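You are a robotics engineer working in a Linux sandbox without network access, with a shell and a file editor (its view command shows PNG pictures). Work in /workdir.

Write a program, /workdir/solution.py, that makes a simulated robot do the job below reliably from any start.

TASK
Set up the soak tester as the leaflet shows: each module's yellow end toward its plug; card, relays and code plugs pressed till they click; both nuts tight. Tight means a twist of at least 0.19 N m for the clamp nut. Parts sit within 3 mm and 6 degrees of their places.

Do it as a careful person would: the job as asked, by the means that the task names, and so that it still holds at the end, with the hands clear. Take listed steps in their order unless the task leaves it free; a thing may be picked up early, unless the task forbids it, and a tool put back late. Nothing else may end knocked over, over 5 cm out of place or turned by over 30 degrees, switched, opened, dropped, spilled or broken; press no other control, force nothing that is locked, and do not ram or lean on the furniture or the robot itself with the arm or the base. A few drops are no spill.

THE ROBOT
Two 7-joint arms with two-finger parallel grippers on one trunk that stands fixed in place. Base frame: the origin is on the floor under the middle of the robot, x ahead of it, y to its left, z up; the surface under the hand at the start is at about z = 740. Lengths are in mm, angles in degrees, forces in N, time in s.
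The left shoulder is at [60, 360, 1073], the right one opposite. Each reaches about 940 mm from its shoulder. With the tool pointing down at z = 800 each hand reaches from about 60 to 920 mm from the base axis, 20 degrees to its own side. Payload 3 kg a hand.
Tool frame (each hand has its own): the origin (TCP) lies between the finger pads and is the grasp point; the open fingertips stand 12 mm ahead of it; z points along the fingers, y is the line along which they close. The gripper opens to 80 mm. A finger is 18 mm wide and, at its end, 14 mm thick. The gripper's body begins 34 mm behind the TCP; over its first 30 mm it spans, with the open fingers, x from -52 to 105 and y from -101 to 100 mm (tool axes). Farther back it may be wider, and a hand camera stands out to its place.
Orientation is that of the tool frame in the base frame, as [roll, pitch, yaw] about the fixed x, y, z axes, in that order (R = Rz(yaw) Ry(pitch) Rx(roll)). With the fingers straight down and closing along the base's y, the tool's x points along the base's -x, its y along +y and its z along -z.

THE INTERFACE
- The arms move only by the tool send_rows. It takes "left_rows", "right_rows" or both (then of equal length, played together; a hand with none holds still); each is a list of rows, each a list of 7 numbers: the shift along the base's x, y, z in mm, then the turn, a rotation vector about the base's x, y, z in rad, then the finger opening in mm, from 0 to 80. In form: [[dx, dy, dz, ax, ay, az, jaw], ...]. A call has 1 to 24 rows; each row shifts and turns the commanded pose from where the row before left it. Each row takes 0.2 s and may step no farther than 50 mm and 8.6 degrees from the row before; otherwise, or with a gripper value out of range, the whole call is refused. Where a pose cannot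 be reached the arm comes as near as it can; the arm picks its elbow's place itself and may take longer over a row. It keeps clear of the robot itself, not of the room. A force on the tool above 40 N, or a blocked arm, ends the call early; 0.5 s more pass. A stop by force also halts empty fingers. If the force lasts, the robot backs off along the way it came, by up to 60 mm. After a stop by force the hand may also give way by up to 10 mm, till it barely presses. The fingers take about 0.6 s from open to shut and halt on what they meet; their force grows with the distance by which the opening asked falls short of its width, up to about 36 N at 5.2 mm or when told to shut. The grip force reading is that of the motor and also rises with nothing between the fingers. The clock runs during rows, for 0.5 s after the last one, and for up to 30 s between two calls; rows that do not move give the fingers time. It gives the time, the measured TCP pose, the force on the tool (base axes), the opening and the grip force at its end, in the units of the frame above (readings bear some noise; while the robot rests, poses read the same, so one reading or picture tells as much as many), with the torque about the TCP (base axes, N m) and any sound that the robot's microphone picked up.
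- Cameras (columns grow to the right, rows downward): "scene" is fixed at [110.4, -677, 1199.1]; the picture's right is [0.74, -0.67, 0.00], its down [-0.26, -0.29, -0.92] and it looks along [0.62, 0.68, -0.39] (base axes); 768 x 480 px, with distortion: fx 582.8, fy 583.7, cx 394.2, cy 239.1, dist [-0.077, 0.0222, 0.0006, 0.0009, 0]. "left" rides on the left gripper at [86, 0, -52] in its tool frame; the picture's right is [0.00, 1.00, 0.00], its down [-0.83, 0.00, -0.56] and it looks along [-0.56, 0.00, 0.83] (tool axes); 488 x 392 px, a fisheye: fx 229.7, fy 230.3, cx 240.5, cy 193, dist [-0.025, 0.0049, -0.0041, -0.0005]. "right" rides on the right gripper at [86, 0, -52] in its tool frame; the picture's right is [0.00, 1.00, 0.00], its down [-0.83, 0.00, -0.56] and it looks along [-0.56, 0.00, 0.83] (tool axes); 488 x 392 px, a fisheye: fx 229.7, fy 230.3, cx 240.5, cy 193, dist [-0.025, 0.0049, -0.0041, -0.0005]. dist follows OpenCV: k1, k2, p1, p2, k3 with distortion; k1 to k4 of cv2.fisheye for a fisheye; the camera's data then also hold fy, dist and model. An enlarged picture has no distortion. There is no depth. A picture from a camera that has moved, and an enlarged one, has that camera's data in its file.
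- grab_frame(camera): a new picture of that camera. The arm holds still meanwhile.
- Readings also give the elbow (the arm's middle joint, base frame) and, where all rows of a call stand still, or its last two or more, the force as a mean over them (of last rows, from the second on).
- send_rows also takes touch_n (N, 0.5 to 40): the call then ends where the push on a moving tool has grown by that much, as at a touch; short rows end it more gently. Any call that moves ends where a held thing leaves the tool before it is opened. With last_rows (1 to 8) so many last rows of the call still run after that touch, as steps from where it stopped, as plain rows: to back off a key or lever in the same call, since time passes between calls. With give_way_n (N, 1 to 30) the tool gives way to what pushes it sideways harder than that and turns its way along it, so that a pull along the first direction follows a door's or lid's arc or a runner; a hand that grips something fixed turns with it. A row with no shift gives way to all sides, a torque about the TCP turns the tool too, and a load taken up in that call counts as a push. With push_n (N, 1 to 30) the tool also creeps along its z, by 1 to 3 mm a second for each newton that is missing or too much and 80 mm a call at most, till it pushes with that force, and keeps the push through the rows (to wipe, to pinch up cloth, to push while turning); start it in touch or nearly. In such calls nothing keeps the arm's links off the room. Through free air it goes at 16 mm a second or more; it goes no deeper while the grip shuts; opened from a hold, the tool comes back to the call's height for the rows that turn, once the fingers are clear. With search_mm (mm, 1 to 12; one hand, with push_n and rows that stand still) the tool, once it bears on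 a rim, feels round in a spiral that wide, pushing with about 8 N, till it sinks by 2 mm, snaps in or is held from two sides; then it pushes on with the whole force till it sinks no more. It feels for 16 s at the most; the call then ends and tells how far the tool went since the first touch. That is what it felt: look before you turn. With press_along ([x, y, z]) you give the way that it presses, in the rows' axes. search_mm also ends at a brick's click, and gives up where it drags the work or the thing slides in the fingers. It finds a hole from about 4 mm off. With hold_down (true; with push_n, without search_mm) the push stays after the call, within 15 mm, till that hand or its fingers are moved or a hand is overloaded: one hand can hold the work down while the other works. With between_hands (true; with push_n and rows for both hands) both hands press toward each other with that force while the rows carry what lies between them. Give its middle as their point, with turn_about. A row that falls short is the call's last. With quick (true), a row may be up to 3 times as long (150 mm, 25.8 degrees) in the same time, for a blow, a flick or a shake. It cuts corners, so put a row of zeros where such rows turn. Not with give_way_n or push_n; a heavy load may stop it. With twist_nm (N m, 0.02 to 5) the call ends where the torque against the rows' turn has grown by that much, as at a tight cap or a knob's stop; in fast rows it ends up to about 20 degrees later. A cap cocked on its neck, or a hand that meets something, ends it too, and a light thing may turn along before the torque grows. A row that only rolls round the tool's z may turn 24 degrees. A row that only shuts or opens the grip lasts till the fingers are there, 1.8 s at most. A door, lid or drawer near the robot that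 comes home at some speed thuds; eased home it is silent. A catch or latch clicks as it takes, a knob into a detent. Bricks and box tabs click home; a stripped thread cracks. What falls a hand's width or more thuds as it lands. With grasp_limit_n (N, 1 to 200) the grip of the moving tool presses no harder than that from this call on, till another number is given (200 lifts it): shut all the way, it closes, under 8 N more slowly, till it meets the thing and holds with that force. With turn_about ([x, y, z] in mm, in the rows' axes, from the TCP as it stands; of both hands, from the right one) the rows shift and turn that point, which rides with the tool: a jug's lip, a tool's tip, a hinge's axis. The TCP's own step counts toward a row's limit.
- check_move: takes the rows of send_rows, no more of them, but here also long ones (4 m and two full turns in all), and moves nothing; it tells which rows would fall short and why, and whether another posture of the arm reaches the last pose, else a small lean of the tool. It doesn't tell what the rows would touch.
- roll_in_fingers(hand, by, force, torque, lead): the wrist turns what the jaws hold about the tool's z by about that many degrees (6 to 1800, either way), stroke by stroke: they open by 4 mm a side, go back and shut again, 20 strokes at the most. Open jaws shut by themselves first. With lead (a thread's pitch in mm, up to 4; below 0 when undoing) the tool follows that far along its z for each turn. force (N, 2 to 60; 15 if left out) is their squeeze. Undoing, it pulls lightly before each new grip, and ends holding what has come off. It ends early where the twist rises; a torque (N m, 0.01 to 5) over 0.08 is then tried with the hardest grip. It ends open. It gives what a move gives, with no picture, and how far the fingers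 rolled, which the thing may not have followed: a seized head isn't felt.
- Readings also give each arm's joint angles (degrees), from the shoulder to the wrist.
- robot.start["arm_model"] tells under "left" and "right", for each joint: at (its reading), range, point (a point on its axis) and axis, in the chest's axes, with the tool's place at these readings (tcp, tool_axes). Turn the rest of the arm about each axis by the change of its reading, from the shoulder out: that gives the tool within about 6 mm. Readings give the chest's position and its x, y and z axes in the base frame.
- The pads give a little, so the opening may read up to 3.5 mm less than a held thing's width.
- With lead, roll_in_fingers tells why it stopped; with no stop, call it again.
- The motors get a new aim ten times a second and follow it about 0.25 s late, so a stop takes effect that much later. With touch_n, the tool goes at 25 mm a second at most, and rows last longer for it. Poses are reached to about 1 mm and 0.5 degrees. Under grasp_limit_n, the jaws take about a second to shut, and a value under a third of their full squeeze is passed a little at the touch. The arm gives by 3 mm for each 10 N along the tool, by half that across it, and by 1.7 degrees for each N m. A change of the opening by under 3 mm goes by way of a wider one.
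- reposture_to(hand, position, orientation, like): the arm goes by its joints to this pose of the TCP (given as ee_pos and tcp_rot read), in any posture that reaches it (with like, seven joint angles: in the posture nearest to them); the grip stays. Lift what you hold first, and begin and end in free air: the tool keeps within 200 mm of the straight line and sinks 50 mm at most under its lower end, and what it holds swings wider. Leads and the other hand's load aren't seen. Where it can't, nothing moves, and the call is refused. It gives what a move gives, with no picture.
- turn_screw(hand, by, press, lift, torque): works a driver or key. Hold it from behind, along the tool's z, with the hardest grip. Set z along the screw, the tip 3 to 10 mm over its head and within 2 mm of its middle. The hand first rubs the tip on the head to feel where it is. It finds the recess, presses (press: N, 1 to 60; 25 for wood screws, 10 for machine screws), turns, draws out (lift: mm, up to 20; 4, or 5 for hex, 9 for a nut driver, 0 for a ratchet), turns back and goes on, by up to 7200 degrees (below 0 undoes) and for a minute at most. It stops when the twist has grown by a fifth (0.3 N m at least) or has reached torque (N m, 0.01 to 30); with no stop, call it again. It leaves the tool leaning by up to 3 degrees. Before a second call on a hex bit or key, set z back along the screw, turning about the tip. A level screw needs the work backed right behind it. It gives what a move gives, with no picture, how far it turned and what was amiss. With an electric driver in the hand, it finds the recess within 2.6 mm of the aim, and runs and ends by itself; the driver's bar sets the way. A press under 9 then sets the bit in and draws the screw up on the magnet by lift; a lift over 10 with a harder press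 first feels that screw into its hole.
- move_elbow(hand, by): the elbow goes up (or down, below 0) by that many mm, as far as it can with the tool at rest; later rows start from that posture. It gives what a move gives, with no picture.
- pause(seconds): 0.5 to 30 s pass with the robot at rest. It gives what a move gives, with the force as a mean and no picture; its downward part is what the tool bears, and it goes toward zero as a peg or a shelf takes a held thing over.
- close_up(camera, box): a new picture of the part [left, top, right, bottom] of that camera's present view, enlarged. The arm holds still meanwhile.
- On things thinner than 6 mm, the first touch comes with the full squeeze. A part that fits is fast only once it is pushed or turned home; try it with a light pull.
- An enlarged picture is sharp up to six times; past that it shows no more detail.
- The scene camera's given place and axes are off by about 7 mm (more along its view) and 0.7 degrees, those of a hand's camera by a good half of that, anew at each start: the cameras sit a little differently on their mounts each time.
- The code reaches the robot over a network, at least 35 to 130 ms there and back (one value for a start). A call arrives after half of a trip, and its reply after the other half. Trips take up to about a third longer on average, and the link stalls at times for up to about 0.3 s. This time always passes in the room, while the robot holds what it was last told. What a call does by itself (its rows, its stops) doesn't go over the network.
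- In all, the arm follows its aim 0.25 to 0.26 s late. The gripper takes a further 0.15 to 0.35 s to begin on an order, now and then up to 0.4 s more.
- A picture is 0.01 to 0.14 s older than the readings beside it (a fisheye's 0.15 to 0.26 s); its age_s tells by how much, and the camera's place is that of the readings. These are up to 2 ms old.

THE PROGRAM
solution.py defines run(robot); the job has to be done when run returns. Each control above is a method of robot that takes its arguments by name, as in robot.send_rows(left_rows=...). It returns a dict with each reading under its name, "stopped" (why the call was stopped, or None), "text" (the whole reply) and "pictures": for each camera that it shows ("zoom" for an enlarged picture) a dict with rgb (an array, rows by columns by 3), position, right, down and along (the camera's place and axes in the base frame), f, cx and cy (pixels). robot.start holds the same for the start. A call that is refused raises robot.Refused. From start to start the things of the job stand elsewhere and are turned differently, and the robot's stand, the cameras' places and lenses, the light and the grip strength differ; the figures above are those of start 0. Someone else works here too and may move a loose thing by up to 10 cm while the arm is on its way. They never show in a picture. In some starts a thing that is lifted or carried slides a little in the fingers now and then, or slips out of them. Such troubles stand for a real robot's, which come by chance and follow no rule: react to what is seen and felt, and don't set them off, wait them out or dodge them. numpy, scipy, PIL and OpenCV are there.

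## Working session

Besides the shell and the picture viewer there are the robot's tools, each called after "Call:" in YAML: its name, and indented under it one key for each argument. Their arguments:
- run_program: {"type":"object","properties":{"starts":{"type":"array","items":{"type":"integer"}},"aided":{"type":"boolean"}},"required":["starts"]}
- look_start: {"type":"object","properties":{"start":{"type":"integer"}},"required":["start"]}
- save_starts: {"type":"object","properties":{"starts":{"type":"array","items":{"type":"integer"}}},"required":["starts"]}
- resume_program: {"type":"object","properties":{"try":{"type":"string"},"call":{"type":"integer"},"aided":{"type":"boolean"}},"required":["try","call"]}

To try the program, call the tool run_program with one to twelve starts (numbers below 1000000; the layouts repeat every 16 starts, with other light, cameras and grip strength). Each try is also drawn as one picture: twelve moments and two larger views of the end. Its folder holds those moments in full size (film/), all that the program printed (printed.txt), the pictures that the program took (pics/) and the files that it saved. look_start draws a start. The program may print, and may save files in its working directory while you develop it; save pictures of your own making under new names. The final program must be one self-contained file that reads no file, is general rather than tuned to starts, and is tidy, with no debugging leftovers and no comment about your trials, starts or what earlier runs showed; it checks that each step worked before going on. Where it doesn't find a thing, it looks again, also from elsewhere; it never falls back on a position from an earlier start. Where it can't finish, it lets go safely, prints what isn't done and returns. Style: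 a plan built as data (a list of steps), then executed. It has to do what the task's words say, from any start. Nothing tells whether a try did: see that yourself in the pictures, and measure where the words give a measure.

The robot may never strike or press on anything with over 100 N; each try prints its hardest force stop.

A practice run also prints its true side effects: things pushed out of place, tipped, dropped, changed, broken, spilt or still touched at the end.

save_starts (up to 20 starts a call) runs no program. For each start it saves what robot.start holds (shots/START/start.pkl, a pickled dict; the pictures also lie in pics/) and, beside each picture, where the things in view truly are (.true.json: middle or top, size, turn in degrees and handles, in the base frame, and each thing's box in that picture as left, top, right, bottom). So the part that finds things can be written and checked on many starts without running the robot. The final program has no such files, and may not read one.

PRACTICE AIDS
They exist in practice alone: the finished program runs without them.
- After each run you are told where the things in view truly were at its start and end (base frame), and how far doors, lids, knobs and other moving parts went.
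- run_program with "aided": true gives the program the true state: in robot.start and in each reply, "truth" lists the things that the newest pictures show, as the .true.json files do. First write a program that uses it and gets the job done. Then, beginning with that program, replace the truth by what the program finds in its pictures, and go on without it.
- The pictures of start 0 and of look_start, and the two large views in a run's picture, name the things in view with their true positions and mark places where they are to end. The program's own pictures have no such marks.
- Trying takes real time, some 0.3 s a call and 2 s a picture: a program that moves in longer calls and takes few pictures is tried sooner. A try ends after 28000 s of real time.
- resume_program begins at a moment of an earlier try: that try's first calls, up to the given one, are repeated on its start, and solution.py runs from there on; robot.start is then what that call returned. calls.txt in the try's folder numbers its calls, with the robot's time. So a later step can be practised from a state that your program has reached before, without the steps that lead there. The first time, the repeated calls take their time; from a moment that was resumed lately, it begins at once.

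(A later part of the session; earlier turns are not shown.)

```bash
cd /workdir; cat src/c_parts.py src/d_plan.py
```

```text
# ---------------------------------------------------------------- the parts and how they look

WARM, COOL, ROSY, GREEN = (1, 0, -1), (-1, 0, 1), (1, -1, 0), (-1, 1.5, -0.5)
LIGHT, DARK = (0.4, 0.2, 0.4), (-0.34, -0.33, -0.33)
UP = (0, 0, 1)


@dataclass
class Shape:
    """A convex piece that is stronger in a tone than its surroundings; a flat one faces one way.

    One that stands out only because it is lit from above is of no use in the hand's shadow.
    """
    corners: np.ndarray
    tone: tuple
    facing: tuple = None
    lit: bool = False


@dataclass(eq=False)
class Kind:
    """A kind of part. It is first noticed as a patch of its colour, which its first shapes make up."""
    name: str
    colour: str
    size: tuple
    shapes: list
    solids: list = None
    turns: tuple = (0, 180)
    patch_shapes: int = 1

    def __post_init__(self):
        self.patch = np.vstack([shape.corners for shape in self.shapes[:self.patch_shapes]])
        self.box = block(0, 0, *self.size[:2], 0, self.size[2])
        self.solids = self.solids or [self.box]


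def chip(y):
    return Shape(np.c_[np.full(4, -2.0), rect(y, 21.3, 15.8, 15.8)], DARK, (-1, 0, 0))


def plug(colour, tone):
    top = [Shape(prism(rect(0, 0, 11.4, 14.6), 16.8), LIGHT, UP, lit=True)] if tone == LIGHT else []
    body = [Shape(prism(rect(0, 0, 11.1, 14.5), 0.1, 16.95), tone),
            Shape(prism(rect(0, 0, 11.8, 15.2), 10.8, 15.6), tone)]
    return Kind(f'{colour} plug', colour, (12, 15, 17), top + body)


SOCKET = Kind('socket', 'tan', (46, 32, 11),
              [Shape(prism(rect(0, 0, 45.85, 31.85), 0.1, 10.9), WARM)]
              + [Shape(prism(circle(x, y, 4.8, 12), 10.9), DARK, UP) for x, y in PINS])
MODULE = Kind('module', 'black', (25, 15, 7),
              [Shape(prism(rect(0, 0, 25.2, 14.65), 0.1, 6.5), DARK), Shape(prism(rect(-9.1, 0, 4, 10), 7.1), WARM, UP),
               Shape(prism(rect(6.4, 0, 8.8, 10.75), 8.6), LIGHT, UP)],
              [block(0, 0, 25, 15, 0, 7), block(6.5, 0, 9, 11.5, 6, 9)], turns=(0,))
CARD = Kind('card', 'green', (7, 60, 46),
            [Shape(prism(rect(0, 0, 1.6, 59.6), 7, 35), GREEN),
             Shape(prism(rect(0, 0, 6.4, 59), 45.8), LIGHT, UP, lit=True),
             Shape(prism(rect(0, 0, 6.6, 59), 34.2, 45.7), LIGHT), chip(14), chip(-14)],
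            [block(0, 0, 7, 60, 34, 46), block(0, 0, 4, 58, 0, 34)], turns=(0,))
RELAY = Kind('relay', 'orange', (14, 22, 20),
             [Shape(prism(rect(0, 0, 13.75, 21.75), 0.1, 19.7), WARM), Shape(prism(rect(0, 0, 7.1, 14.1), 20), COOL, UP)])
PLUGS = [plug('yellow', WARM), plug('red', ROSY), plug('white', LIGHT), plug('blue', COOL)]
BAR = Kind('clamp bar', 'black', (18, 268, 34),
           [Shape(prism(rect(0, 0, 18, 268), 24, 34), DARK)]
           + [Shape(prism(circle(0, y, 24), 0, 24), DARK) for y in (STUD_Y, -STUD_Y)]
           + [Shape(prism(circle(0, y, 10.5, 16), 34), DARK, UP) for y in (STUD_Y, -STUD_Y)],
           [block(0, 0, 18, 268, 24, 34), block(0, 0, 8, 156, 17, 24)]
           + [post(0, y, 24, 0, 24) for y in (STUD_Y, -STUD_Y)], patch_shapes=3)
NUT = Kind('nut', 'blue', (26, 26, 15),
           [Shape(prism(circle(0, 0, 26.2), 4.7, 14.8), COOL), Shape(prism(circle(0, 0, 8.7, 12), 15), DARK, UP)],
           [post(0, 0, 26.4, 0, 15)], turns=tuple(range(0, 360, 15)))
KINDS = [BAR, SOCKET, MODULE, CARD, RELAY, NUT, *PLUGS]
HOLDER = block(0, 0, 36, 84, -6, 8)


# ---------------------------------------------------------------- finding and measuring parts

ON_BENCH = (6, 6, 0.3, 0.05, 0.05, 15)


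def within(pixels, corners):
    """Which pixels lie inside the convex hull of the corners."""
    ring = cv2.convexHull(corners.astype(np.float32))[:, 0]
    normals = (np.roll(ring, -1, axis=0) - ring)[:, ::-1] * [1, -1]
    return np.all(pixels @ normals.T < (ring * normals).sum(1), axis=1)


def outline_of(view, kind, shape, pose, solids):
    """Points along the visible outline of a shape, in the part's frame, and its normals in the picture."""
    corners = apply(pose, shape.corners)
    sight = view.eye - corners.mean(0)
    averted = shape.facing and pose[:3, :3] @ shape.facing @ sight < 0.2 * np.linalg.norm(sight)
    if averted or shape.lit and gap(view.tool, pose) < kind.size[2] + 45:
        return np.zeros((0, 3)), np.zeros((0, 2))
    pixels = view.project(corners)
    ring = cv2.convexHull(pixels.astype(np.float32), returnPoints=False).ravel()
    spacing = max(2.5, 0.9 * view.pixels_per_mm(corners.mean(0)), np.ptp(pixels, axis=0).max() / 60)
    points, tangents = [], []
    for i, j in zip(ring, np.roll(ring, -1)):
        n = int(np.ceil(np.linalg.norm(pixels[j] - pixels[i]) / spacing + 1e-6))
        edge = shape.corners[j] - shape.corners[i]
        points.append(shape.corners[i] + np.outer((np.arange(n) + 1) / (n + 1), edge))
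        tangents.append(np.tile(edge / (np.linalg.norm(edge) + 1e-9), (n, 1)))
    points, tangents = np.vstack(points), np.vstack(tangents)
    placed = apply(pose, points)
    seen = view.project(placed)
    normals = (view.project(apply(pose, points + 0.2 * tangents)) - seen)[:, ::-1] * [1, -1]
    normals /= np.linalg.norm(normals, axis=1)[:, None] + 1e-12
    clear = view.inside(seen, 6)
    if shape.tone == DARK:
        clear &= placed[:, 2] > BENCH + 2.5
    behind = np.inf if shape.tone == DARK and not shape.facing else 0.99
    for box in view.hand():
        clear &= box.entry(view.eye, placed, 0.6) >= behind
    for box in [*solids, *(own.at(pose) for own in kind.solids)]:
        clear &= box.entry(view.eye, placed, -0.5) >= 0.995
    for other in kind.shapes:
        if other is not shape and other.tone == shape.tone and not (other.facing or shape.facing):
            clear &= ~within(seen, view.project(apply(pose, other.corners)))
    return points[clear], normals[clear]


def edges_near(view, kind, pose, solids, reach):
    """The part's outline points, their normals, the nearest edges in the picture and which are clear."""
    scale = view.pixels_per_mm(pose[:3, 3])
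    span = max(reach * scale, 2.0)
    offsets = np.arange(-span - 4, span + 4.1, 0.5)
    found = []
    for shape in kind.shapes:
        points, normals = outline_of(view, kind, shape, pose, solids)
        if len(points):
            pixels = view.project(apply(pose, points))
            fall = -2 * gaussian_filter1d(view.profiles(shape.tone, pixels, normals, offsets), 2.4, axis=1, order=1)
            fall = np.sqrt(np.maximum(fall, 0)) * np.exp(-0.25 * (offsets / span) ** 2)
            offset, height, true = peaks(fall[:, 7:-7], offsets[7:-7])
            found.append((points, normals, pixels + normals * offset[:, None], true & (height > 1.3)))
    return [np.concatenate(column) for column in zip(*found)]


@dataclass
class Fit:
    """A measured pose, with the share and the number of outline points that lie on edges there."""
    pose: np.ndarray
    share: float = 0.0
    count: int = 0


def fit(views, kind, pose, spread=ON_BENCH, reaches=(4, 2, 1, 0.6), solids=(), axes=None):
    """Moves a part from the given pose until its outlines lie on the edges in the views.

    The spread tells how far the part may have shifted along and turned about the axes, which are
    level ones through its middle unless given.
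    """
    axes = shift(*apply(pose, kind.box.pose[:3, 3])) if axes is None else axes
    spread, v = np.array(spread, float), np.zeros(6)
    solids = [box for box in solids if box.distance(axes[None, :3, 3])[0] < max(kind.size) / 2 + 60]

    def moved(change):
        return axes @ nudge(change) @ inverse(axes) @ pose

    def misses(change):
        at = moved(change)
        return np.concatenate([((view.project(apply(at, points)) - pixels) * normals).sum(1)
                               for view, points, normals, pixels, _ in found]) / scales

    for reach in reaches:
        found = [(view, edges_near(view, kind, moved(v), solids, reach)) for view in views]
        found = [(view, *edges) for view, edges in found if edges and len(edges[0]) >= 8]
        if not found:
            return Fit(pose)
        scales = np.concatenate([np.full(len(f[1]), f[0].pixels_per_mm(axes[:3, 3])) for f in found])
        clear, noise = np.concatenate([f[4] for f in found]), np.hypot(0.08, 0.3 / scales)
        miss, step = misses(v), np.zeros(6)
        slope = np.stack([(misses(v + 0.01 * e) - miss) / 0.01 for e in np.eye(6)], 1)
        for tolerance in np.array([1.0, 0.6, 0.4, 0.25, 0.25]) * reach:
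            weight = clear / (1 + ((miss + slope @ step) / np.maximum(tolerance, noise)) ** 2) ** 2
            weight *= 16 * len(found) / len(miss) / noise ** 2
            step = -np.linalg.solve(slope.T * weight @ slope + np.diag(spread ** -2),
                                    slope.T @ (weight * miss) + v / spread ** 2)
        v = v + step
    on_edge = clear & (np.abs(miss + slope @ step) < 0.3 + 0.6 / scales)
    return Fit(moved(v), float(on_edge.mean()), int(on_edge.sum()))


def coloured(view, kind, pose):
    """The share of the part's first shape that has the part's colour in the view."""
    hull = cv2.convexHull(np.clip(view.project(apply(pose, kind.shapes[0].corners)), -999, 999).astype(np.int32))
    mask = cv2.fillConvexPoly(np.zeros(view.rgb.shape[:2], np.uint8), hull, 1)
    return float((view.colour(kind.colour) & mask).sum() / max(mask.sum(), 1))


def hull_of(points):
    """The convex hull of points in a plane, and its centre."""
    hull = cv2.convexHull(np.asarray(points[:, :2], np.float32))
    m = cv2.moments(hull)
    return hull, (np.array([m['m10'], m['m01']]) / m['m00'] if m['m00'] else hull.mean((0, 1)))


def on_bench(point):
    return -245 < point[0] < 210 and abs(point[1]) < 580


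def guesses(view, kind, level):
    """Rough poses of parts of a kind that stand at this level, from the patches of its colour."""
    height = level + kind.patch[:, 2].mean()
    mask = view.colour(kind.colour)
    for box in view.hand()[:-1]:
        cv2.fillConvexPoly(mask, cv2.convexHull(np.clip(view.project(box.corners()), -9999, 9999).astype(np.int32)), 0)
    mask = cv2.morphologyEx(mask, cv2.MORPH_CLOSE, np.ones((3, 3), np.uint8))
    for contour in cv2.findContours(mask, cv2.RETR_EXTERNAL, cv2.CHAIN_APPROX_NONE)[0]:
        patch, middle = hull_of(view.on_level(contour[:, 0], height))
        _, sides, angle = cv2.minAreaRect(patch)
        if not (0.6 * max(kind.size[:2]) < max(sides) < np.linalg.norm(kind.size) + 35 and on_bench(middle)):
            continue
        best, most = None, 0.45
        for yaw in range(0, 180, 15):
            pose = shift(*middle, level) @ turn(z=angle + yaw)
            hull, centre = hull_of(view.on_level(view.project(apply(pose, kind.patch)), height))
            common = cv2.intersectConvexConvex(patch, (hull + middle - centre).astype(np.float32))[0]
            cover = common / (cv2.contourArea(patch) + cv2.contourArea(hull) - common + 1e-6)
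            if cover > most:
                best, most = shift(*(middle - centre)) @ pose, cover
        if best is not None:
            yield best


def distinct(fits, kind):
    """The fits that are of different parts, the clearest first."""
    best = []
    for f in sorted(fits, key=lambda f: -f.share ** 3 * f.count):
        if all(gap(f.pose, other.pose) > 0.8 * max(kind.size[:2]) for other in best):
            best.append(f)
    return best


def recognise(views, kind, level, solids=()):
    """The parts of a kind that the views show standing at this level, the clearest first."""
    found = []
    spread = (6, 6, 0.5, 3, 3, 15) if kind is CARD else ON_BENCH
    for view in views:
        for guess in guesses(view, kind, level):
            whole = kind is BAR or view.inside(view.project(apply(guess, kind.box.corners())), 3).all()
            if not whole or any(f.share > 0.8 and gap(guess, f.pose) < 8 for f in found):
                continue
            flips = (0,) if len(kind.turns) > 1 else (0, 180)
            rough = [fit([view], kind, guess @ turn(z=flip), spread, (5, 3, 1.5), solids) for flip in flips]
            fine = fit(views, kind, max(rough, key=lambda f: f.count).pose, spread, (3, 1.5, 1), solids)
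            middle = apply(fine.pose, [[0, 0, kind.size[2] / 2]])
            if (fine.share > 0.62 and coloured(view, kind, fine.pose) > 0.25
                    and all(box.distance(middle)[0] > 1 for box in solids)):
                found.append(fine)
    return distinct(found, kind)


# ---------------------------------------------------------------- grips, clearance and routes

@dataclass
class Handling:
    """How a kind of part is held and put in.

    tips: heights of the fingertips over its underside, the best first; offsets: shifts of the grip
    along the pads; entry: how far over its seat it first meets its guides; drop: from how far over
    its seat it may be let go.
    """
    tips: tuple
    entry: float
    offsets: tuple = (0,)
    drop: float = 0.0
    clicks: bool = False
    rolls: tuple = (0,)


HANDLING = {SOCKET: Handling((3, 5), 7.2, (0, 6, -6), drop=3.0),
            MODULE: Handling((2.8,), 2.8, (0, 3, -3), drop=0.75),
            CARD: Handling((28,), 6.5, clicks=True),
            RELAY: Handling((6, 10, 14.5), 6.7, (0, 3, -3), clicks=True),
            BAR: Handling((17,), STUD_TOP, (0, 25, -25, 50, -50, 70, -70), rolls=(0, 8, 14, 20, 26)),
            NUT: Handling((4, 8), STUD_TOP - 34),
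            **{kind: Handling((4, 8, 12), 6.7, (0, 3, -3), clicks=True) for kind in PLUGS}}


@dataclass
class Grip:
    """The tool's pose in a part's frame, the width between the pads and what speaks against it."""
    tool: np.ndarray
    width: float
    cost: float
    roll: float


def grips_of(kind):
    how, grips = HANDLING[kind], []
    yaws = (0, 90, 180, 270)[:{1: 4, 2: 2}.get(len(kind.turns), 1)]
    leans = (0, 4, 8, 12, 16, 20, 25, 30, 35, 40)
    for yaw, lean, tip, offset, roll in product(yaws, {*leans, *(-a for a in leans)}, how.tips, how.offsets,
                                                {*how.rolls, *(-a for a in how.rolls)}):
        width = kind.size[1 if yaw % 180 == 0 else 0]
        if width > 70 or (kind is BAR and abs(lean) > 8):
            continue
        a = np.radians(abs(lean))
        height = tip + TIP * np.cos(a) + 9 * np.sin(a)
        tool = turn(z=yaw) @ shift(offset, 0, height) @ turn(x=roll) @ tool_pose((0, 0, 0), 0, lean)
        cost = ((lean / 12) ** 2 + (roll / 10) ** 2 + 8 * (tip - how.tips[0]) / (kind.size[2] - tip)
                + 14 * abs(offset) / max(kind.size[:2]))
        grips.append(Grip(tool, width + (3 if roll else 0), cost, roll))
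    return sorted(grips, key=lambda grip: grip.cost)


def skin(box, spacing):
    """Points all over a block's faces."""
    grids = [np.linspace(-1, 1, int(np.ceil(2 * h / spacing)) + 1) for h in box.half]
    points = np.stack(np.meshgrid(*grids), -1).reshape(-1, 3)
    return apply(box.pose, points[np.abs(points).max(1) > 0.999] * box.half)


def hand_skin():
    """Points on the hand's forward parts: place when shut, side that they open to, and berth to give."""
    rows = []
    for box in fingers(0):
        points = skin(box, 3.5)
        berth = 0.0 if box.pose[2, 3] > 0 else 0.5
        rows.append(np.c_[points, np.tile([np.sign(box.pose[1, 3]), berth], (len(points), 1))])
    for box in PALM:
        points = skin(box, 7)
        points = points[points[:, 2] > -70]
        rows.append(np.c_[points, np.tile([0, 3.0], (len(points), 1))])
    return np.vstack(rows)


HAND = hand_skin()
GRIPS = {kind: grips_of(kind) for kind in KINDS}
SKINS = {kind: np.vstack([skin(box, 4) for box in kind.solids]) for kind in KINDS}


def room_round(points, berths, solids, enough):
    """The least clearance between the points and the bench or solids, as far as it is under enough."""
    least = min(enough, np.min(points[:, 2] - BENCH - berths))
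    for box in solids:
        near = (np.abs(points - box.pose[:3, 3]) < np.abs(box.pose[:3, :3]) @ box.half + enough + 3).all(1)
        if near.any():
            least = min(least, np.min(box.distance(points[near]) - berths[near]))
    return least


def room_for_hand(tool, opening, solids, enough=5.0):
    points = apply(tool, HAND[:, :3] + np.outer(HAND[:, 3], [0, opening / 2, 0]))
    low = points[:, 2] < max(box.corners()[:, 2].max() for box in solids) + enough + 3
    if not low.any():
        return enough
    near = [box for box in solids if box.distance(tool[None, :3, 3])[0] < 140]
    return room_round(points[low], HAND[low, 4], near, enough)


def room_for_part(kind, pose, solids, enough=5.0):
    points = apply(pose, SKINS[kind])
    return room_round(points, np.zeros(len(points)), solids, enough)


@dataclass(eq=False)
class Part:
    """A part is astray when it lies on the tester but not in its seat."""
    kind: Kind
    pose: np.ndarray
    seated: bool = False
    astray: bool = False


@dataclass
class Leg:
    """One carry: the arm takes the part at its start pose with a grip and brings it to the goal."""
    cost: float
    arm: Arm
    part: Part
    grip: Grip
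    start: np.ndarray
    goal: np.ndarray
    final: bool


def stance(arm, kind, grip, pose, solids, at_seat):
    """The cost of holding a part at a pose with this grip, and the best of the part's like turns."""
    best = (np.inf, None)
    lift, play = (HANDLING[kind].drop, 4) if at_seat else (0, 7)
    for yaw in kind.turns:
        turned = pose @ turn(z=yaw)
        tool = turned @ grip.tool
        if arm.reaches(tool):
            cost = (max(arm.stretch(tool)[0] - 700, 0) / 6) ** 2 + (yaw_of(tool @ DOWN) / 80) ** 2
            if cost < best[0]:
                room = room_for_hand(shift(z=lift) @ tool, grip.width + play, solids)
                if room >= 0.5 and cost + 6 / room - 1.2 < best[0]:
                    best = (cost + 6 / room - 1.2, turned)
    return best


def best_leg(arms, part, goal, solids, final, bound):
    """The cheapest carry of a part to a goal, if one costs less than the bound."""
    best = None
    for grip, arm in product(GRIPS[part.kind], arms):
        if grip.cost >= bound:
            break
        if final and (grip.roll or part.kind is NUT and tilt_of(grip.tool @ DOWN) > 0.1):
            continue
        if not any(arm.reaches(goal @ turn(z=yaw) @ grip.tool) for yaw in part.kind.turns[:2]):
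            continue
        taking, start = stance(arm, part.kind, grip, part.pose, solids, False)
        if grip.cost + taking < bound:
            putting, end = stance(arm, part.kind, grip, goal, solids, final)
            if grip.cost + taking + putting < bound:
                bound = grip.cost + taking + putting
                best = Leg(bound, arm, part, grip, start, end, final)
    return best


def free_spots(kind, solids, near):
    """A few places on the bench in front of the tester with room for the part, the handiest first."""
    spots = []
    for x, y in product(range(-190, -100, 20), range(-180, 181, 20)):
        pose = shift(x, y, BENCH)
        points = apply(pose, SKINS[kind][::5])
        room = min(box.distance(points).min() for box in solids)
        if room > 12:
            spots.append((np.hypot(x - near[0], y - near[1]) / 12 - min(room, 42), pose))
    chosen = []
    for _, pose in sorted(spots, key=lambda spot: spot[0]):
        if len(chosen) < 4 and all(gap(pose, other) > 55 for other in chosen):
            chosen.append(pose)
    return chosen
```

```bash
cd /workdir; head -c 29000 src/e_cell.py
```

```text
# ---------------------------------------------------------------- the work

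@dataclass
class Step:
    name: str
    kind: Kind
    seat: np.ndarray


PLAN = ([Step(f'socket {n}', SOCKET, shift(0, y)) for n, y in enumerate(CHANNELS, 1)]
        + [Step(f'module {n}', MODULE, shift(0, y, 8.2)) for n, y in enumerate(CHANNELS, 1)]
        + [Step('card', CARD, shift(SLOT_X, 0, 2.5))]
        + [Step(f'relay {n}', RELAY, shift(RELAY_X, y)) for n, y in enumerate(CHANNELS, 1)]
        + [Step(kind.name, kind, shift(PLUG_X, y)) for kind, y in zip(PLUGS, CHANNELS)]
        + [Step('clamp bar', BAR, shift(STUD_X))]
        + [Step('left nut', NUT, shift(STUD_X, STUD_Y, 34)), Step('right nut', NUT, shift(STUD_X, -STUD_Y, 34))])

HAND_OVER_COST = 14.0
SEARCH = ((0, 0), (1.1, 0), (-1.1, 0), (0, 0.9), (0, -0.9), (2.2, 0), (-2.2, 0),
          (1.2, 1.1), (-1.2, -1.1), (1.2, -1.1), (-1.2, 1.1), (3.3, 0), (-3.3, 0))
NUT_TORQUE = 0.3
SURVEYS = (((-100, 130, 226), (-100, 330, 226)),
           ((-60, 50, 200), (-60, 240, 200), (-70, 440, 200)),
           ((-140, 90, 260), (-140, 390, 260)))


@dataclass
class Load:
    """A part in the fingers: its pose in the tool's frame, how well it fitted that, and the opening."""
    leg: Leg
    held: np.ndarray
    share: float
    width: float


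class Cell:
    """The two arms and what is known of the things on the bench."""

    def __init__(self, robot):
        self.arms = [Arm(robot, 'left'), Arm(robot, 'right')]
        self.parts, self.holder, self.leaflet = [], [], []
        self.busy, self.load = None, None

    def solids(self, without=None):
        return (TESTER + self.holder + self.leaflet
                + [box.at(part.pose) for part in self.parts if part is not without for box in part.kind.solids])

    def loose(self, kind):
        return [part for part in self.parts if part.kind is kind and not part.seated]

    def wanted(self, kind):
        return sum(step.kind is kind for step in PLAN) - sum(p.kind is kind and p.seated for p in self.parts)

    # ---- moving about

    def park(self, arm):
        goal = inverse(arm.frame) @ tool_pose([480, 470 * arm.side, 1020])
        arm.move(shift(z=max(0, goal[2, 3] - 160 - arm.aim[2, 3])) @ arm.aim, goal, step=45)

    def use(self, arm):
        """One arm works at a time; the other waits at the side."""
        if self.busy not in (None, arm):
            self.park(self.busy)
        self.busy = arm

    def travel(self, arm, goal, jaw=None):
        """Goes up, across and down; a load is carried no higher than it has to be."""
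        load = self.load
        solids = self.solids(load and load.leg.part)
        opening = load.width if load else max(arm.reading('width'), jaw or 0)
        start, berth = arm.aim, 6 if load else 20

        def clear(pose):
            return (room_for_hand(pose, opening, solids, berth + 1) > berth
                    and (not load or room_for_part(load.leg.part.kind, pose @ load.held, solids, 7) > 6))

        def way(height, corner):
            a, b = (shift(z=max(0, height - pose[2, 3])) @ pose for pose in (start, goal))
            if not corner:
                return [a, b]
            middle = arm.between(a, b, [0.5])[0]
            middle[:2, 3] = (a[0, 3], b[1, 3]) if a[0, 3] < b[0, 3] else (b[0, 3], a[1, 3])
            return [a, middle, b]

        lowest = min(start[2, 3], goal[2, 3])
        if load and gap(start, goal) > 30:
            lowest = max(lowest, BENCH + 24 + goal[2, 3] - (goal @ load.held)[2, 3])
        for height, corner in product(np.arange(lowest, 240, 6), (False, True) if load else (False,)):
            stops = way(height, corner)
            if all(clear(pose) for a, b in zip(stops, stops[1:]) for pose in
                   arm.between(a, b, np.linspace(0, 1, int(max(gap(a, b) / 8, angle_between(a, b) / 4)) + 2))):
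                break
        else:
            stops = way(140, False)
        stops = [start, *stops, goal]
        arm.move(*(b for a, b in zip(stops, stops[1:]) if gap(a, b) > 0.1 or b is goal), step=25 if load else 40, jaw=jaw)

    # ---- looking

    def prepare(self):
        for arm in self.arms:
            self.park(arm)
        for arm in self.arms:
            self.use(arm)
            for x, y in ((680, 110), (640, 0), (680, 250), (600, 150)):
                arm.move(tool_pose([x, y * arm.side, 980]))
                arm.gain = bench_gain(arm.picture())
                tester = find_tester(arm.picture())
                if tester is not None:
                    break
            else:
                raise Trouble('the tester is not to be seen')
            arm.work_in(tester)
            calibrate(arm)
            gauge_fingers(arm)

    def survey(self, round_number=0):
        """Looks the bench over with both hands and notes the loose parts anew."""
        seen, wide = [], []
        for arm in sorted(self.arms, key=lambda a: a is not self.busy):
            self.use(arm)
            zooms = []
            for x, y, z in SURVEYS[round_number % len(SURVEYS)]:
                self.travel(arm, tool_pose([x, y * arm.side, z]), jaw=80)
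                wide.append(arm.picture())
                zooms += [arm.close_up(prism(rect(middle, y * arm.side, depth, 270), BENCH), 0)
                          for middle, depth in ((-140, 200), (60, 240))]
            seen.append((zooms, wide[-len(zooms) // 2:]))
        self.leaflet = self.leaflet or [box for box in [find_leaflet(wide)] if box]
        self.parts = [part for part in self.parts if part.seated or part.astray]
        dump('survey', 'bar', [v for zooms, whole in seen for v in zooms + whole], None)  #DBG
        for kind in KINDS:
            level = BENCH + (6 if kind is CARD else 0)
            solids = [PLATE] + [box.at(part.pose) for part in self.parts for box in part.kind.solids]
            found = [f for zooms, whole in seen if self.wanted(kind)
                     for f in recognise(zooms + whole * (kind is BAR), kind, level, solids + self.holder * (kind is not CARD))]
            for f in distinct(found, kind)[:self.wanted(kind) - len(self.loose(kind))]:
                self.parts.append(Part(kind, f.pose))
                if kind is CARD:
                    self.holder = [HOLDER.at(shift(*f.pose[:3, 3]) @ turn(z=yaw_of(f.pose)))]
        log('survey', round_number, {k.name: self.wanted(k) - len(self.loose(k)) for k in KINDS if self.wanted(k) != len(self.loose(k))}, [b.pose[:2, 3] for b in self.leaflet])  #DBG

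    def viewpoints(self, arm, kind, pose, hover, solids):
        """Two poses over the hover pose from which the part is seen from well apart."""
        corners = apply(pose, kind.box.corners())
        axes, rays = turn(z=yaw_of(hover @ DOWN)), []
        for ahead, aside, up in product((-20, 10, 40, 70), (0, 50, -50), np.array([35, 70]) + 0.4 * max(kind.size)):
            tool = shift(*apply(axes, [ahead, aside, up])) @ hover
            lens = arm.lens(tool)
            if (arm.reaches(tool) and lens.inside(lens.project(corners), 12).all()
                    and room_for_hand(tool, 80, solids, 16) > 15):
                ray = lens.eye - corners.mean(0)
                rays.append((tool, ray / np.linalg.norm(ray)))
        if len(rays) < 2:
            return [shift(z=up) @ hover for up in (90, 45)]
        last = (hover @ MOUNT)[:3, 3] - corners.mean(0)
        last /= np.linalg.norm(last)
        a, b = min(combinations(rays, 2), key=lambda p: max(p[0][1] @ p[1][1], p[0][1] @ last, p[1][1] @ last)
                   - 0.05 * max(p[0][1][2], p[1][1][2]))
        return sorted((a[0], b[0]), key=lambda tool: -tool[2, 3])

    def measure(self, views, part, pose, reaches):
        """The pose of a part that lies about, from close views."""
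        kind = part.kind
        lean = 3 if kind is CARD or part.astray else 0.15
        found = fit(views, kind, pose, (6, 6, 1, lean, lean, 0.01 if kind is NUT else 15), reaches, self.solids(part))
        log('  seen', len(views), (found.pose - pose)[:3, 3], round(found.share, 2), 'z', round(found.pose[2, 3], 1))  #DBG
        if found.share < 0.55 or coloured(views[0], kind, found.pose) < 0.2:
            part.astray = False
            raise Trouble(f'the {kind.name} is not where it was')
        return found.pose

    def look_in_hand(self, view, part, held, pivoting=False):
        """The part's pose in the tool's frame. One view doesn't tell its distance, so it is taken to
        have slid straight up or down, unless it is known to have turned between the pads too."""
        about = view.tool if part.kind is BAR else view.tool @ held @ part.kind.box.pose
        axes = shift(*about[:3, 3]) @ turn(z=yaw_of(view.tool @ DOWN))
        spread = (1, 0.5, 3, 0.3, 6, 0.7) if pivoting or part.kind is BAR else (0.02, 0.5, 3, 0.3, 0.02, 0.5)
        found = fit([view], part.kind, view.tool @ held, spread, (4, 2, 1, 0.6, 0.4), self.solids(part), axes)
        return Fit(inverse(view.tool) @ found.pose, found.share, found.count)

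    # ---- choosing the way

    def choose(self, step):
        """The next carry toward a seat: straight there, or to a spot where a better grip can be had."""
        best, bound = None, np.inf
        parts = [part for part in self.loose(step.kind) if part.astray] or self.loose(step.kind)
        for part in parts:
            leg = best_leg(self.arms, part, step.seat, self.solids(part), True, bound)
            best, bound = (leg, leg.cost) if leg else (best, bound)
        if step.kind is CARD or bound < HAND_OVER_COST:
            return best
        for spot in free_spots(step.kind, self.solids(), (-120, step.seat[1, 3] / 2 + 40 * (step.kind is not NUT))):
            second = best_leg(self.arms, Part(step.kind, spot), step.seat, self.solids(), True, bound - HAND_OVER_COST)
            for part in parts if second else ():
                rest = second.cost + HAND_OVER_COST
                leg = best_leg(self.arms, part, spot, self.solids(part), False, 2 * (bound - rest))
                best, bound = (leg, leg.cost / 2 + rest) if leg else (best, bound)
        return best

    # ---- taking and putting

    def take(self, leg):
        """Looks at the part from three sides, grips it and lifts it clear."""
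        arm, part, grip, pose = leg.arm, leg.part, leg.grip, leg.start
        kind, solids = part.kind, self.solids(part)
        self.use(arm)
        rise = shift(z=kind.size[2] + TIP + 14 - grip.tool[2, 3])
        first, second = self.viewpoints(arm, kind, pose, rise @ pose @ grip.tool, solids)
        self.travel(arm, first, jaw=80)
        views = [arm.close_up(apply(pose, kind.box.corners()), 14)]
        pose = self.measure(views, part, pose, (6, 3, 1.5, 0.7))
        arm.move(second, step=25)
        views.append(arm.close_up(apply(pose, kind.box.corners())))
        pose = self.measure(views, part, pose, (3, 1.5, 0.7))
        arm.move(rise @ pose @ grip.tool, step=25, jaw=grip.width + 9)
        arm.play([arm.aim] * 2)
        views.append(arm.close_up(apply(pose, kind.box.corners())))
        part.pose = pose = self.measure(views, part, pose, (1.5, 0.8, 0.5, 0.4))
        if kind is not BAR and coloured(views[-1], kind, pose) < 0.1 and kind.colour != 'white':
            raise Trouble(f'the {kind.name} is not where it was')
        arm.move(shift(z=arm.overhang) @ pose @ grip.tool, step=6, touch_n=8)
        width = arm.set_jaw(0)
        if not grip.width - 5 < width < grip.width + 2:
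            raise Trouble(f'the fingers did not close on the {kind.name}')
        view = arm.close_up(apply(pose, kind.box.corners()), 6)
        held = self.centred(kind, inverse(view.tool) @ pose)
        found = self.look_in_hand(view, part, held)
        log('  grip', width, (view.tool @ (found.pose - held))[:3, 3], turn_of(found.pose @ inverse(held)), round(found.share, 2))  #DBG
        dump('take', kind.name, views + [view], pose)  #DBG
        self.load = Load(leg, found.pose, found.share, width)
        arm.move(shift(z=16 if kind is CARD or part.astray else 8) @ arm.aim, step=5)
        part.astray = False

    @staticmethod
    def centred(kind, held):
        """The pose in the hand after the pads have squared the part up and brought it to their middle."""
        middle = apply(held, kind.box.pose[:3, 3])
        side = held[:3, np.abs(held[1, :3]).argmax()]
        side = side * np.sign(side[1])
        square = turn(*np.degrees(np.cross(side, [0, 1, 0])))
        return shift(middle[0], 0, middle[2]) @ square @ shift(*-middle) @ held

    def check_load(self):
        """Makes sure that the part is still in the fingers, and notes how it has slid there."""
        load = self.load
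        arm, part = load.leg.arm, load.leg.part
        if abs(arm.reading('width') - load.width) > 3:
            raise Trouble(f'the {part.kind.name} has left the fingers')
        view = arm.close_up(apply(arm.pose @ load.held, part.kind.box.corners()), 20)
        now = self.look_in_hand(view, part, load.held)
        if now.share < 0.65 * load.share:
            log('  PIVOT?', round(now.share, 2))  #DBG
            now = self.look_in_hand(view, part, now.pose, pivoting=True)
        log('  hand', (view.tool @ (now.pose - load.held))[:3, 3], turn_of(now.pose @ inverse(load.held)), round(now.share, 2), arm.reading('width'))  #DBG
        dump('hand', part.kind.name, [view], view.tool @ load.held)  #DBG
        if now.share > 0.6 * load.share:
            load.held = now.pose

    def height_over(self, goal):
        return (self.load.leg.arm.pose @ self.load.held)[2, 3] - goal[2, 3]

    def let_go(self, goal):
        """Opens the fingers a little and draws the hand up."""
        load, self.load = self.load, None
        arm, part = load.leg.arm, load.leg.part
        arm.set_jaw(load.width + 5)
        part.pose = goal
        arm.move(shift(z=part.kind.size[2] + 18) @ arm.aim, step=8)

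    def set_down(self, goal):
        """Stands the load on the bench."""
        load = self.load
        arm = load.leg.arm
        self.travel(arm, shift(z=9) @ goal @ inverse(load.held))
        self.check_load()
        arm.move(shift(z=4) @ goal @ inverse(load.held), step=3, touch_n=6)
        arm.feel(9, 3)
        log('  down', round(self.height_over(goal), 2))  #DBG
        self.let_go(goal)

    def hover(self, seat):
        """Brings the load over its seat and sees how it lies in the fingers."""
        load = self.load
        self.travel(load.leg.arm, shift(z=HANDLING[load.leg.part.kind].entry + 8) @ seat @ inverse(load.held))
        self.check_load()

    def guide_in(self, seat):
        """Lowers the load onto its guides, trying round about if it lands beside them."""
        load = self.load
        arm, kind = load.leg.arm, load.leg.part.kind
        how, solids = HANDLING[kind], self.solids(load.leg.part)
        tool = seat @ inverse(load.held)
        release = next((lift for lift in np.arange(0, how.drop, 0.25)
                        if room_for_hand(shift(z=lift - arm.overhang) @ tool, load.width + 5, solids) > 0.2), how.drop)
        for n, across in enumerate(SEARCH):
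            if n % 3 == 2:
                self.check_load()
                tool = seat @ inverse(load.held)
            aim = shift(*apply(turn(z=yaw_of(tool @ DOWN)), [*across, 0])) @ tool
            for height in (5, 3.5, 2)[n > 0:]:
                arm.move(shift(z=how.entry + height) @ aim, step=2)
            log('  over', across, (arm.pose - aim)[:2, 3], end='')  #DBG
            arm.feel(how.entry + 2 - (release - 0.5 if release else -3), 10 if how.clicks else 7)
            log(' left', round(self.height_over(seat), 2), 'of', release, (arm.pose - aim)[:2, 3], arm.reading('wrist_force'), arm.heard)  #DBG
            if self.height_over(seat) < max(min(release + 1, how.entry - 1.4), how.entry - 3):
                return release
            arm.move(shift(z=how.entry + 4 - self.height_over(seat)) @ arm.aim, step=2)
        raise Trouble(f'the {kind.name} does not go in')

    def press_home(self, seat):
        arm = self.load.leg.arm
        for force in (15, 22, 30):
            if 'snap' not in arm.heard:
                arm.feel(self.height_over(seat) + 0.7 * force, force)
                log('  press', force, round(self.height_over(seat), 2), arm.heard)  #DBG
        if 'snap' not in arm.heard:
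            raise Trouble('no click was heard')

    def tighten(self, seat):
        load = self.load
        arm = load.leg.arm
        for height in (5, 3.5, 2):
            arm.move(shift(z=HANDLING[NUT].entry + height) @ seat @ inverse(load.held), step=2)
        arm.feel(9, 4)
        log('  on stud', round(self.height_over(seat), 2), (arm.pose @ load.held - seat)[:2, 3], arm.reading('wrist_force'), CALLS[0])  #DBG
        arm.close_up(apply(seat, NUT.box.corners()), 15)  #DBG
        for _ in range(4):
            arm.command('roll_in_fingers', hand=arm.name, by=1500, force=20, torque=NUT_TORQUE, lead=1.25)
            arm.restart()
            reply = arm.reply
            log('  roll', round(self.height_over(seat), 2), reply['stopped'], [l for l in reply['text'].split('\n') if not l.startswith(('left_', 'right_', 'chest'))], arm.reading('width'))  #DBG
            if 'twist' in reply['text'] or reply['stopped']:
                break
        arm.jaw = float(arm.reading('width'))
        self.load.width = arm.jaw

    def inspect(self, arm, part):
        """Looks from two sides whether a part lies as it should."""
        kind, seat, solids = part.kind, part.pose, self.solids(part)
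        corners = apply(seat, kind.box.corners())
        views = [arm.close_up(corners, 12)]
        arm.move(self.viewpoints(arm, kind, seat, arm.aim, solids)[1], step=25)
        views.append(arm.close_up(corners, 12))
        found = fit(views, kind, seat, (2, 2, 2, 4, 4, 0.01 if kind is NUT else 4), (3, 1.5, 0.8, 0.5), solids)
        off = inverse(seat) @ found.pose
        log('  seated', off[:3, 3], turn_of(off), round(found.share, 2))  #DBG
        dump('seated', kind.name, views, seat)  #DBG
        if found.share < 0.5 or np.hypot(*off[:2, 3]) > 2 or off[2, 3] > 1.3 or angle_between(seat, found.pose) > 3.5:
            part.pose, part.astray = found.pose, True
            raise Trouble(f'the {kind.name} does not lie right')

    def seat(self, leg):
        """Puts the load in its place and makes sure that it sits there."""
        arm, part, seat = leg.arm, leg.part, leg.goal
        clicks = HANDLING[part.kind].clicks
        self.hover(seat)
        arm.heard = ''
        if part.kind is NUT:
            self.tighten(seat)
        else:
            release = self.guide_in(seat)
            if clicks:
                self.press_home(seat)
            elif self.height_over(seat) > release + 1:
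                arm.feel(self.height_over(seat) - release + 6, 12)
                log('  more', round(self.height_over(seat), 2))  #DBG
        self.let_go(seat)
        if not clicks:
            self.inspect(arm, part)
        part.seated = True

    def recover(self):
        """After trouble: gets the hand empty and clear."""
        arm, load = self.busy, self.load
        if load and abs(arm.reading('width') - load.width) < 3:
            part = load.leg.part
            if PLATE.distance((arm.pose @ load.held)[None, :3, 3] * [1, 1, 0])[0] < 1:
                arm.move(shift(z=HANDLING[part.kind].entry + 8) @ arm.aim, step=4)
            spots = [part.pose] * bool(part.pose[2, 3] < BENCH + 8) + free_spots(part.kind, self.solids(), arm.aim[:2, 3])
            stances = [stance(arm, part.kind, load.leg.grip, spot, self.solids(part), False)[1] for spot in spots]
            self.set_down(next((pose for pose in stances if pose is not None), part.pose))
        else:
            self.load = None
            arm.set_jaw(arm.reading('width') + 6)
            arm.move(shift(z=max(0, 90 - arm.aim[2, 3])) @ arm.aim, step=10)
            if load:  #DBG
                log('LOST', load.leg.part.kind.name, 'from', load.leg.start[:3, 3], 'stop', arm.aim[:3, 3], 'call', CALLS[0], arm.heard)  #DBG
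                mid = (load.leg.start[:3, 3] + arm.aim[:3, 3]) / 2  #DBG
                vs = []  #DBG
                for dy in (60, -60):  #DBG
                    p = tool_pose([min(mid[0], -20), mid[1] + dy, 130], 0, 10)  #DBG
                    if arm.reaches(p):  #DBG
                        self.travel(arm, p, jaw=80)  #DBG
                        vs += [arm.picture(), arm.close_up(prism(rect(*mid[:2], 130, 130), BENCH))]  #DBG
                dump('lost', load.leg.part.kind.name, vs, load.leg.start)  #DBG

    def carry_out(self, step):
        """Does one step of the plan. Tells whether it is done."""
        surveys, troubled = 0, False
        for _ in range(6):
            try:
                if troubled:
                    self.recover()
                    if not any(part.astray for part in self.parts):
                        self.survey(surveys)
                        surveys += 1
                    troubled = False
                leg = self.choose(step)
                if leg is None:
                    raise Trouble(f'no {step.kind.name} is within reach')
                log(step.name, 'call', CALLS[0], leg.arm.name, 'final' if leg.final else f'via {leg.goal[:2, 3]}', round(leg.cost, 1), leg.start[:2, 3], round(yaw_of(leg.start)), 'grip', leg.grip.width, leg.grip.tool[:3, 3], turn_of(leg.grip.tool @ DOWN).round())  #DBG
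                self.take(leg)
                if leg.final:
                    self.seat(leg)
                    return True
                self.set_down(leg.goal)
            except Trouble as trouble:
                print(f'{step.name}: {trouble}')
                log('TROUBLE call', CALLS[0], self.busy.pose[:3, 3], self.busy.heard)  #DBG
                troubled = True
                if surveys > 2:  #DBG
                    break  #DBG
        return False


def run(robot):
    robot = Rec(robot)  #DBG
    cell = resumed(robot)  #DBG
    if cell is None:  #DBG
        cell = Cell(robot)
        cell.prepare()
        cell.survey()
    for n, step in enumerate(PLAN):
        if n < sum(p.seated for p in cell.parts):  #DBG
            continue  #DBG
        keep(cell)  #DBG
        if not cell.carry_out(step):
            print('not done:', step.name)
            break
    cell.park(cell.busy)
```

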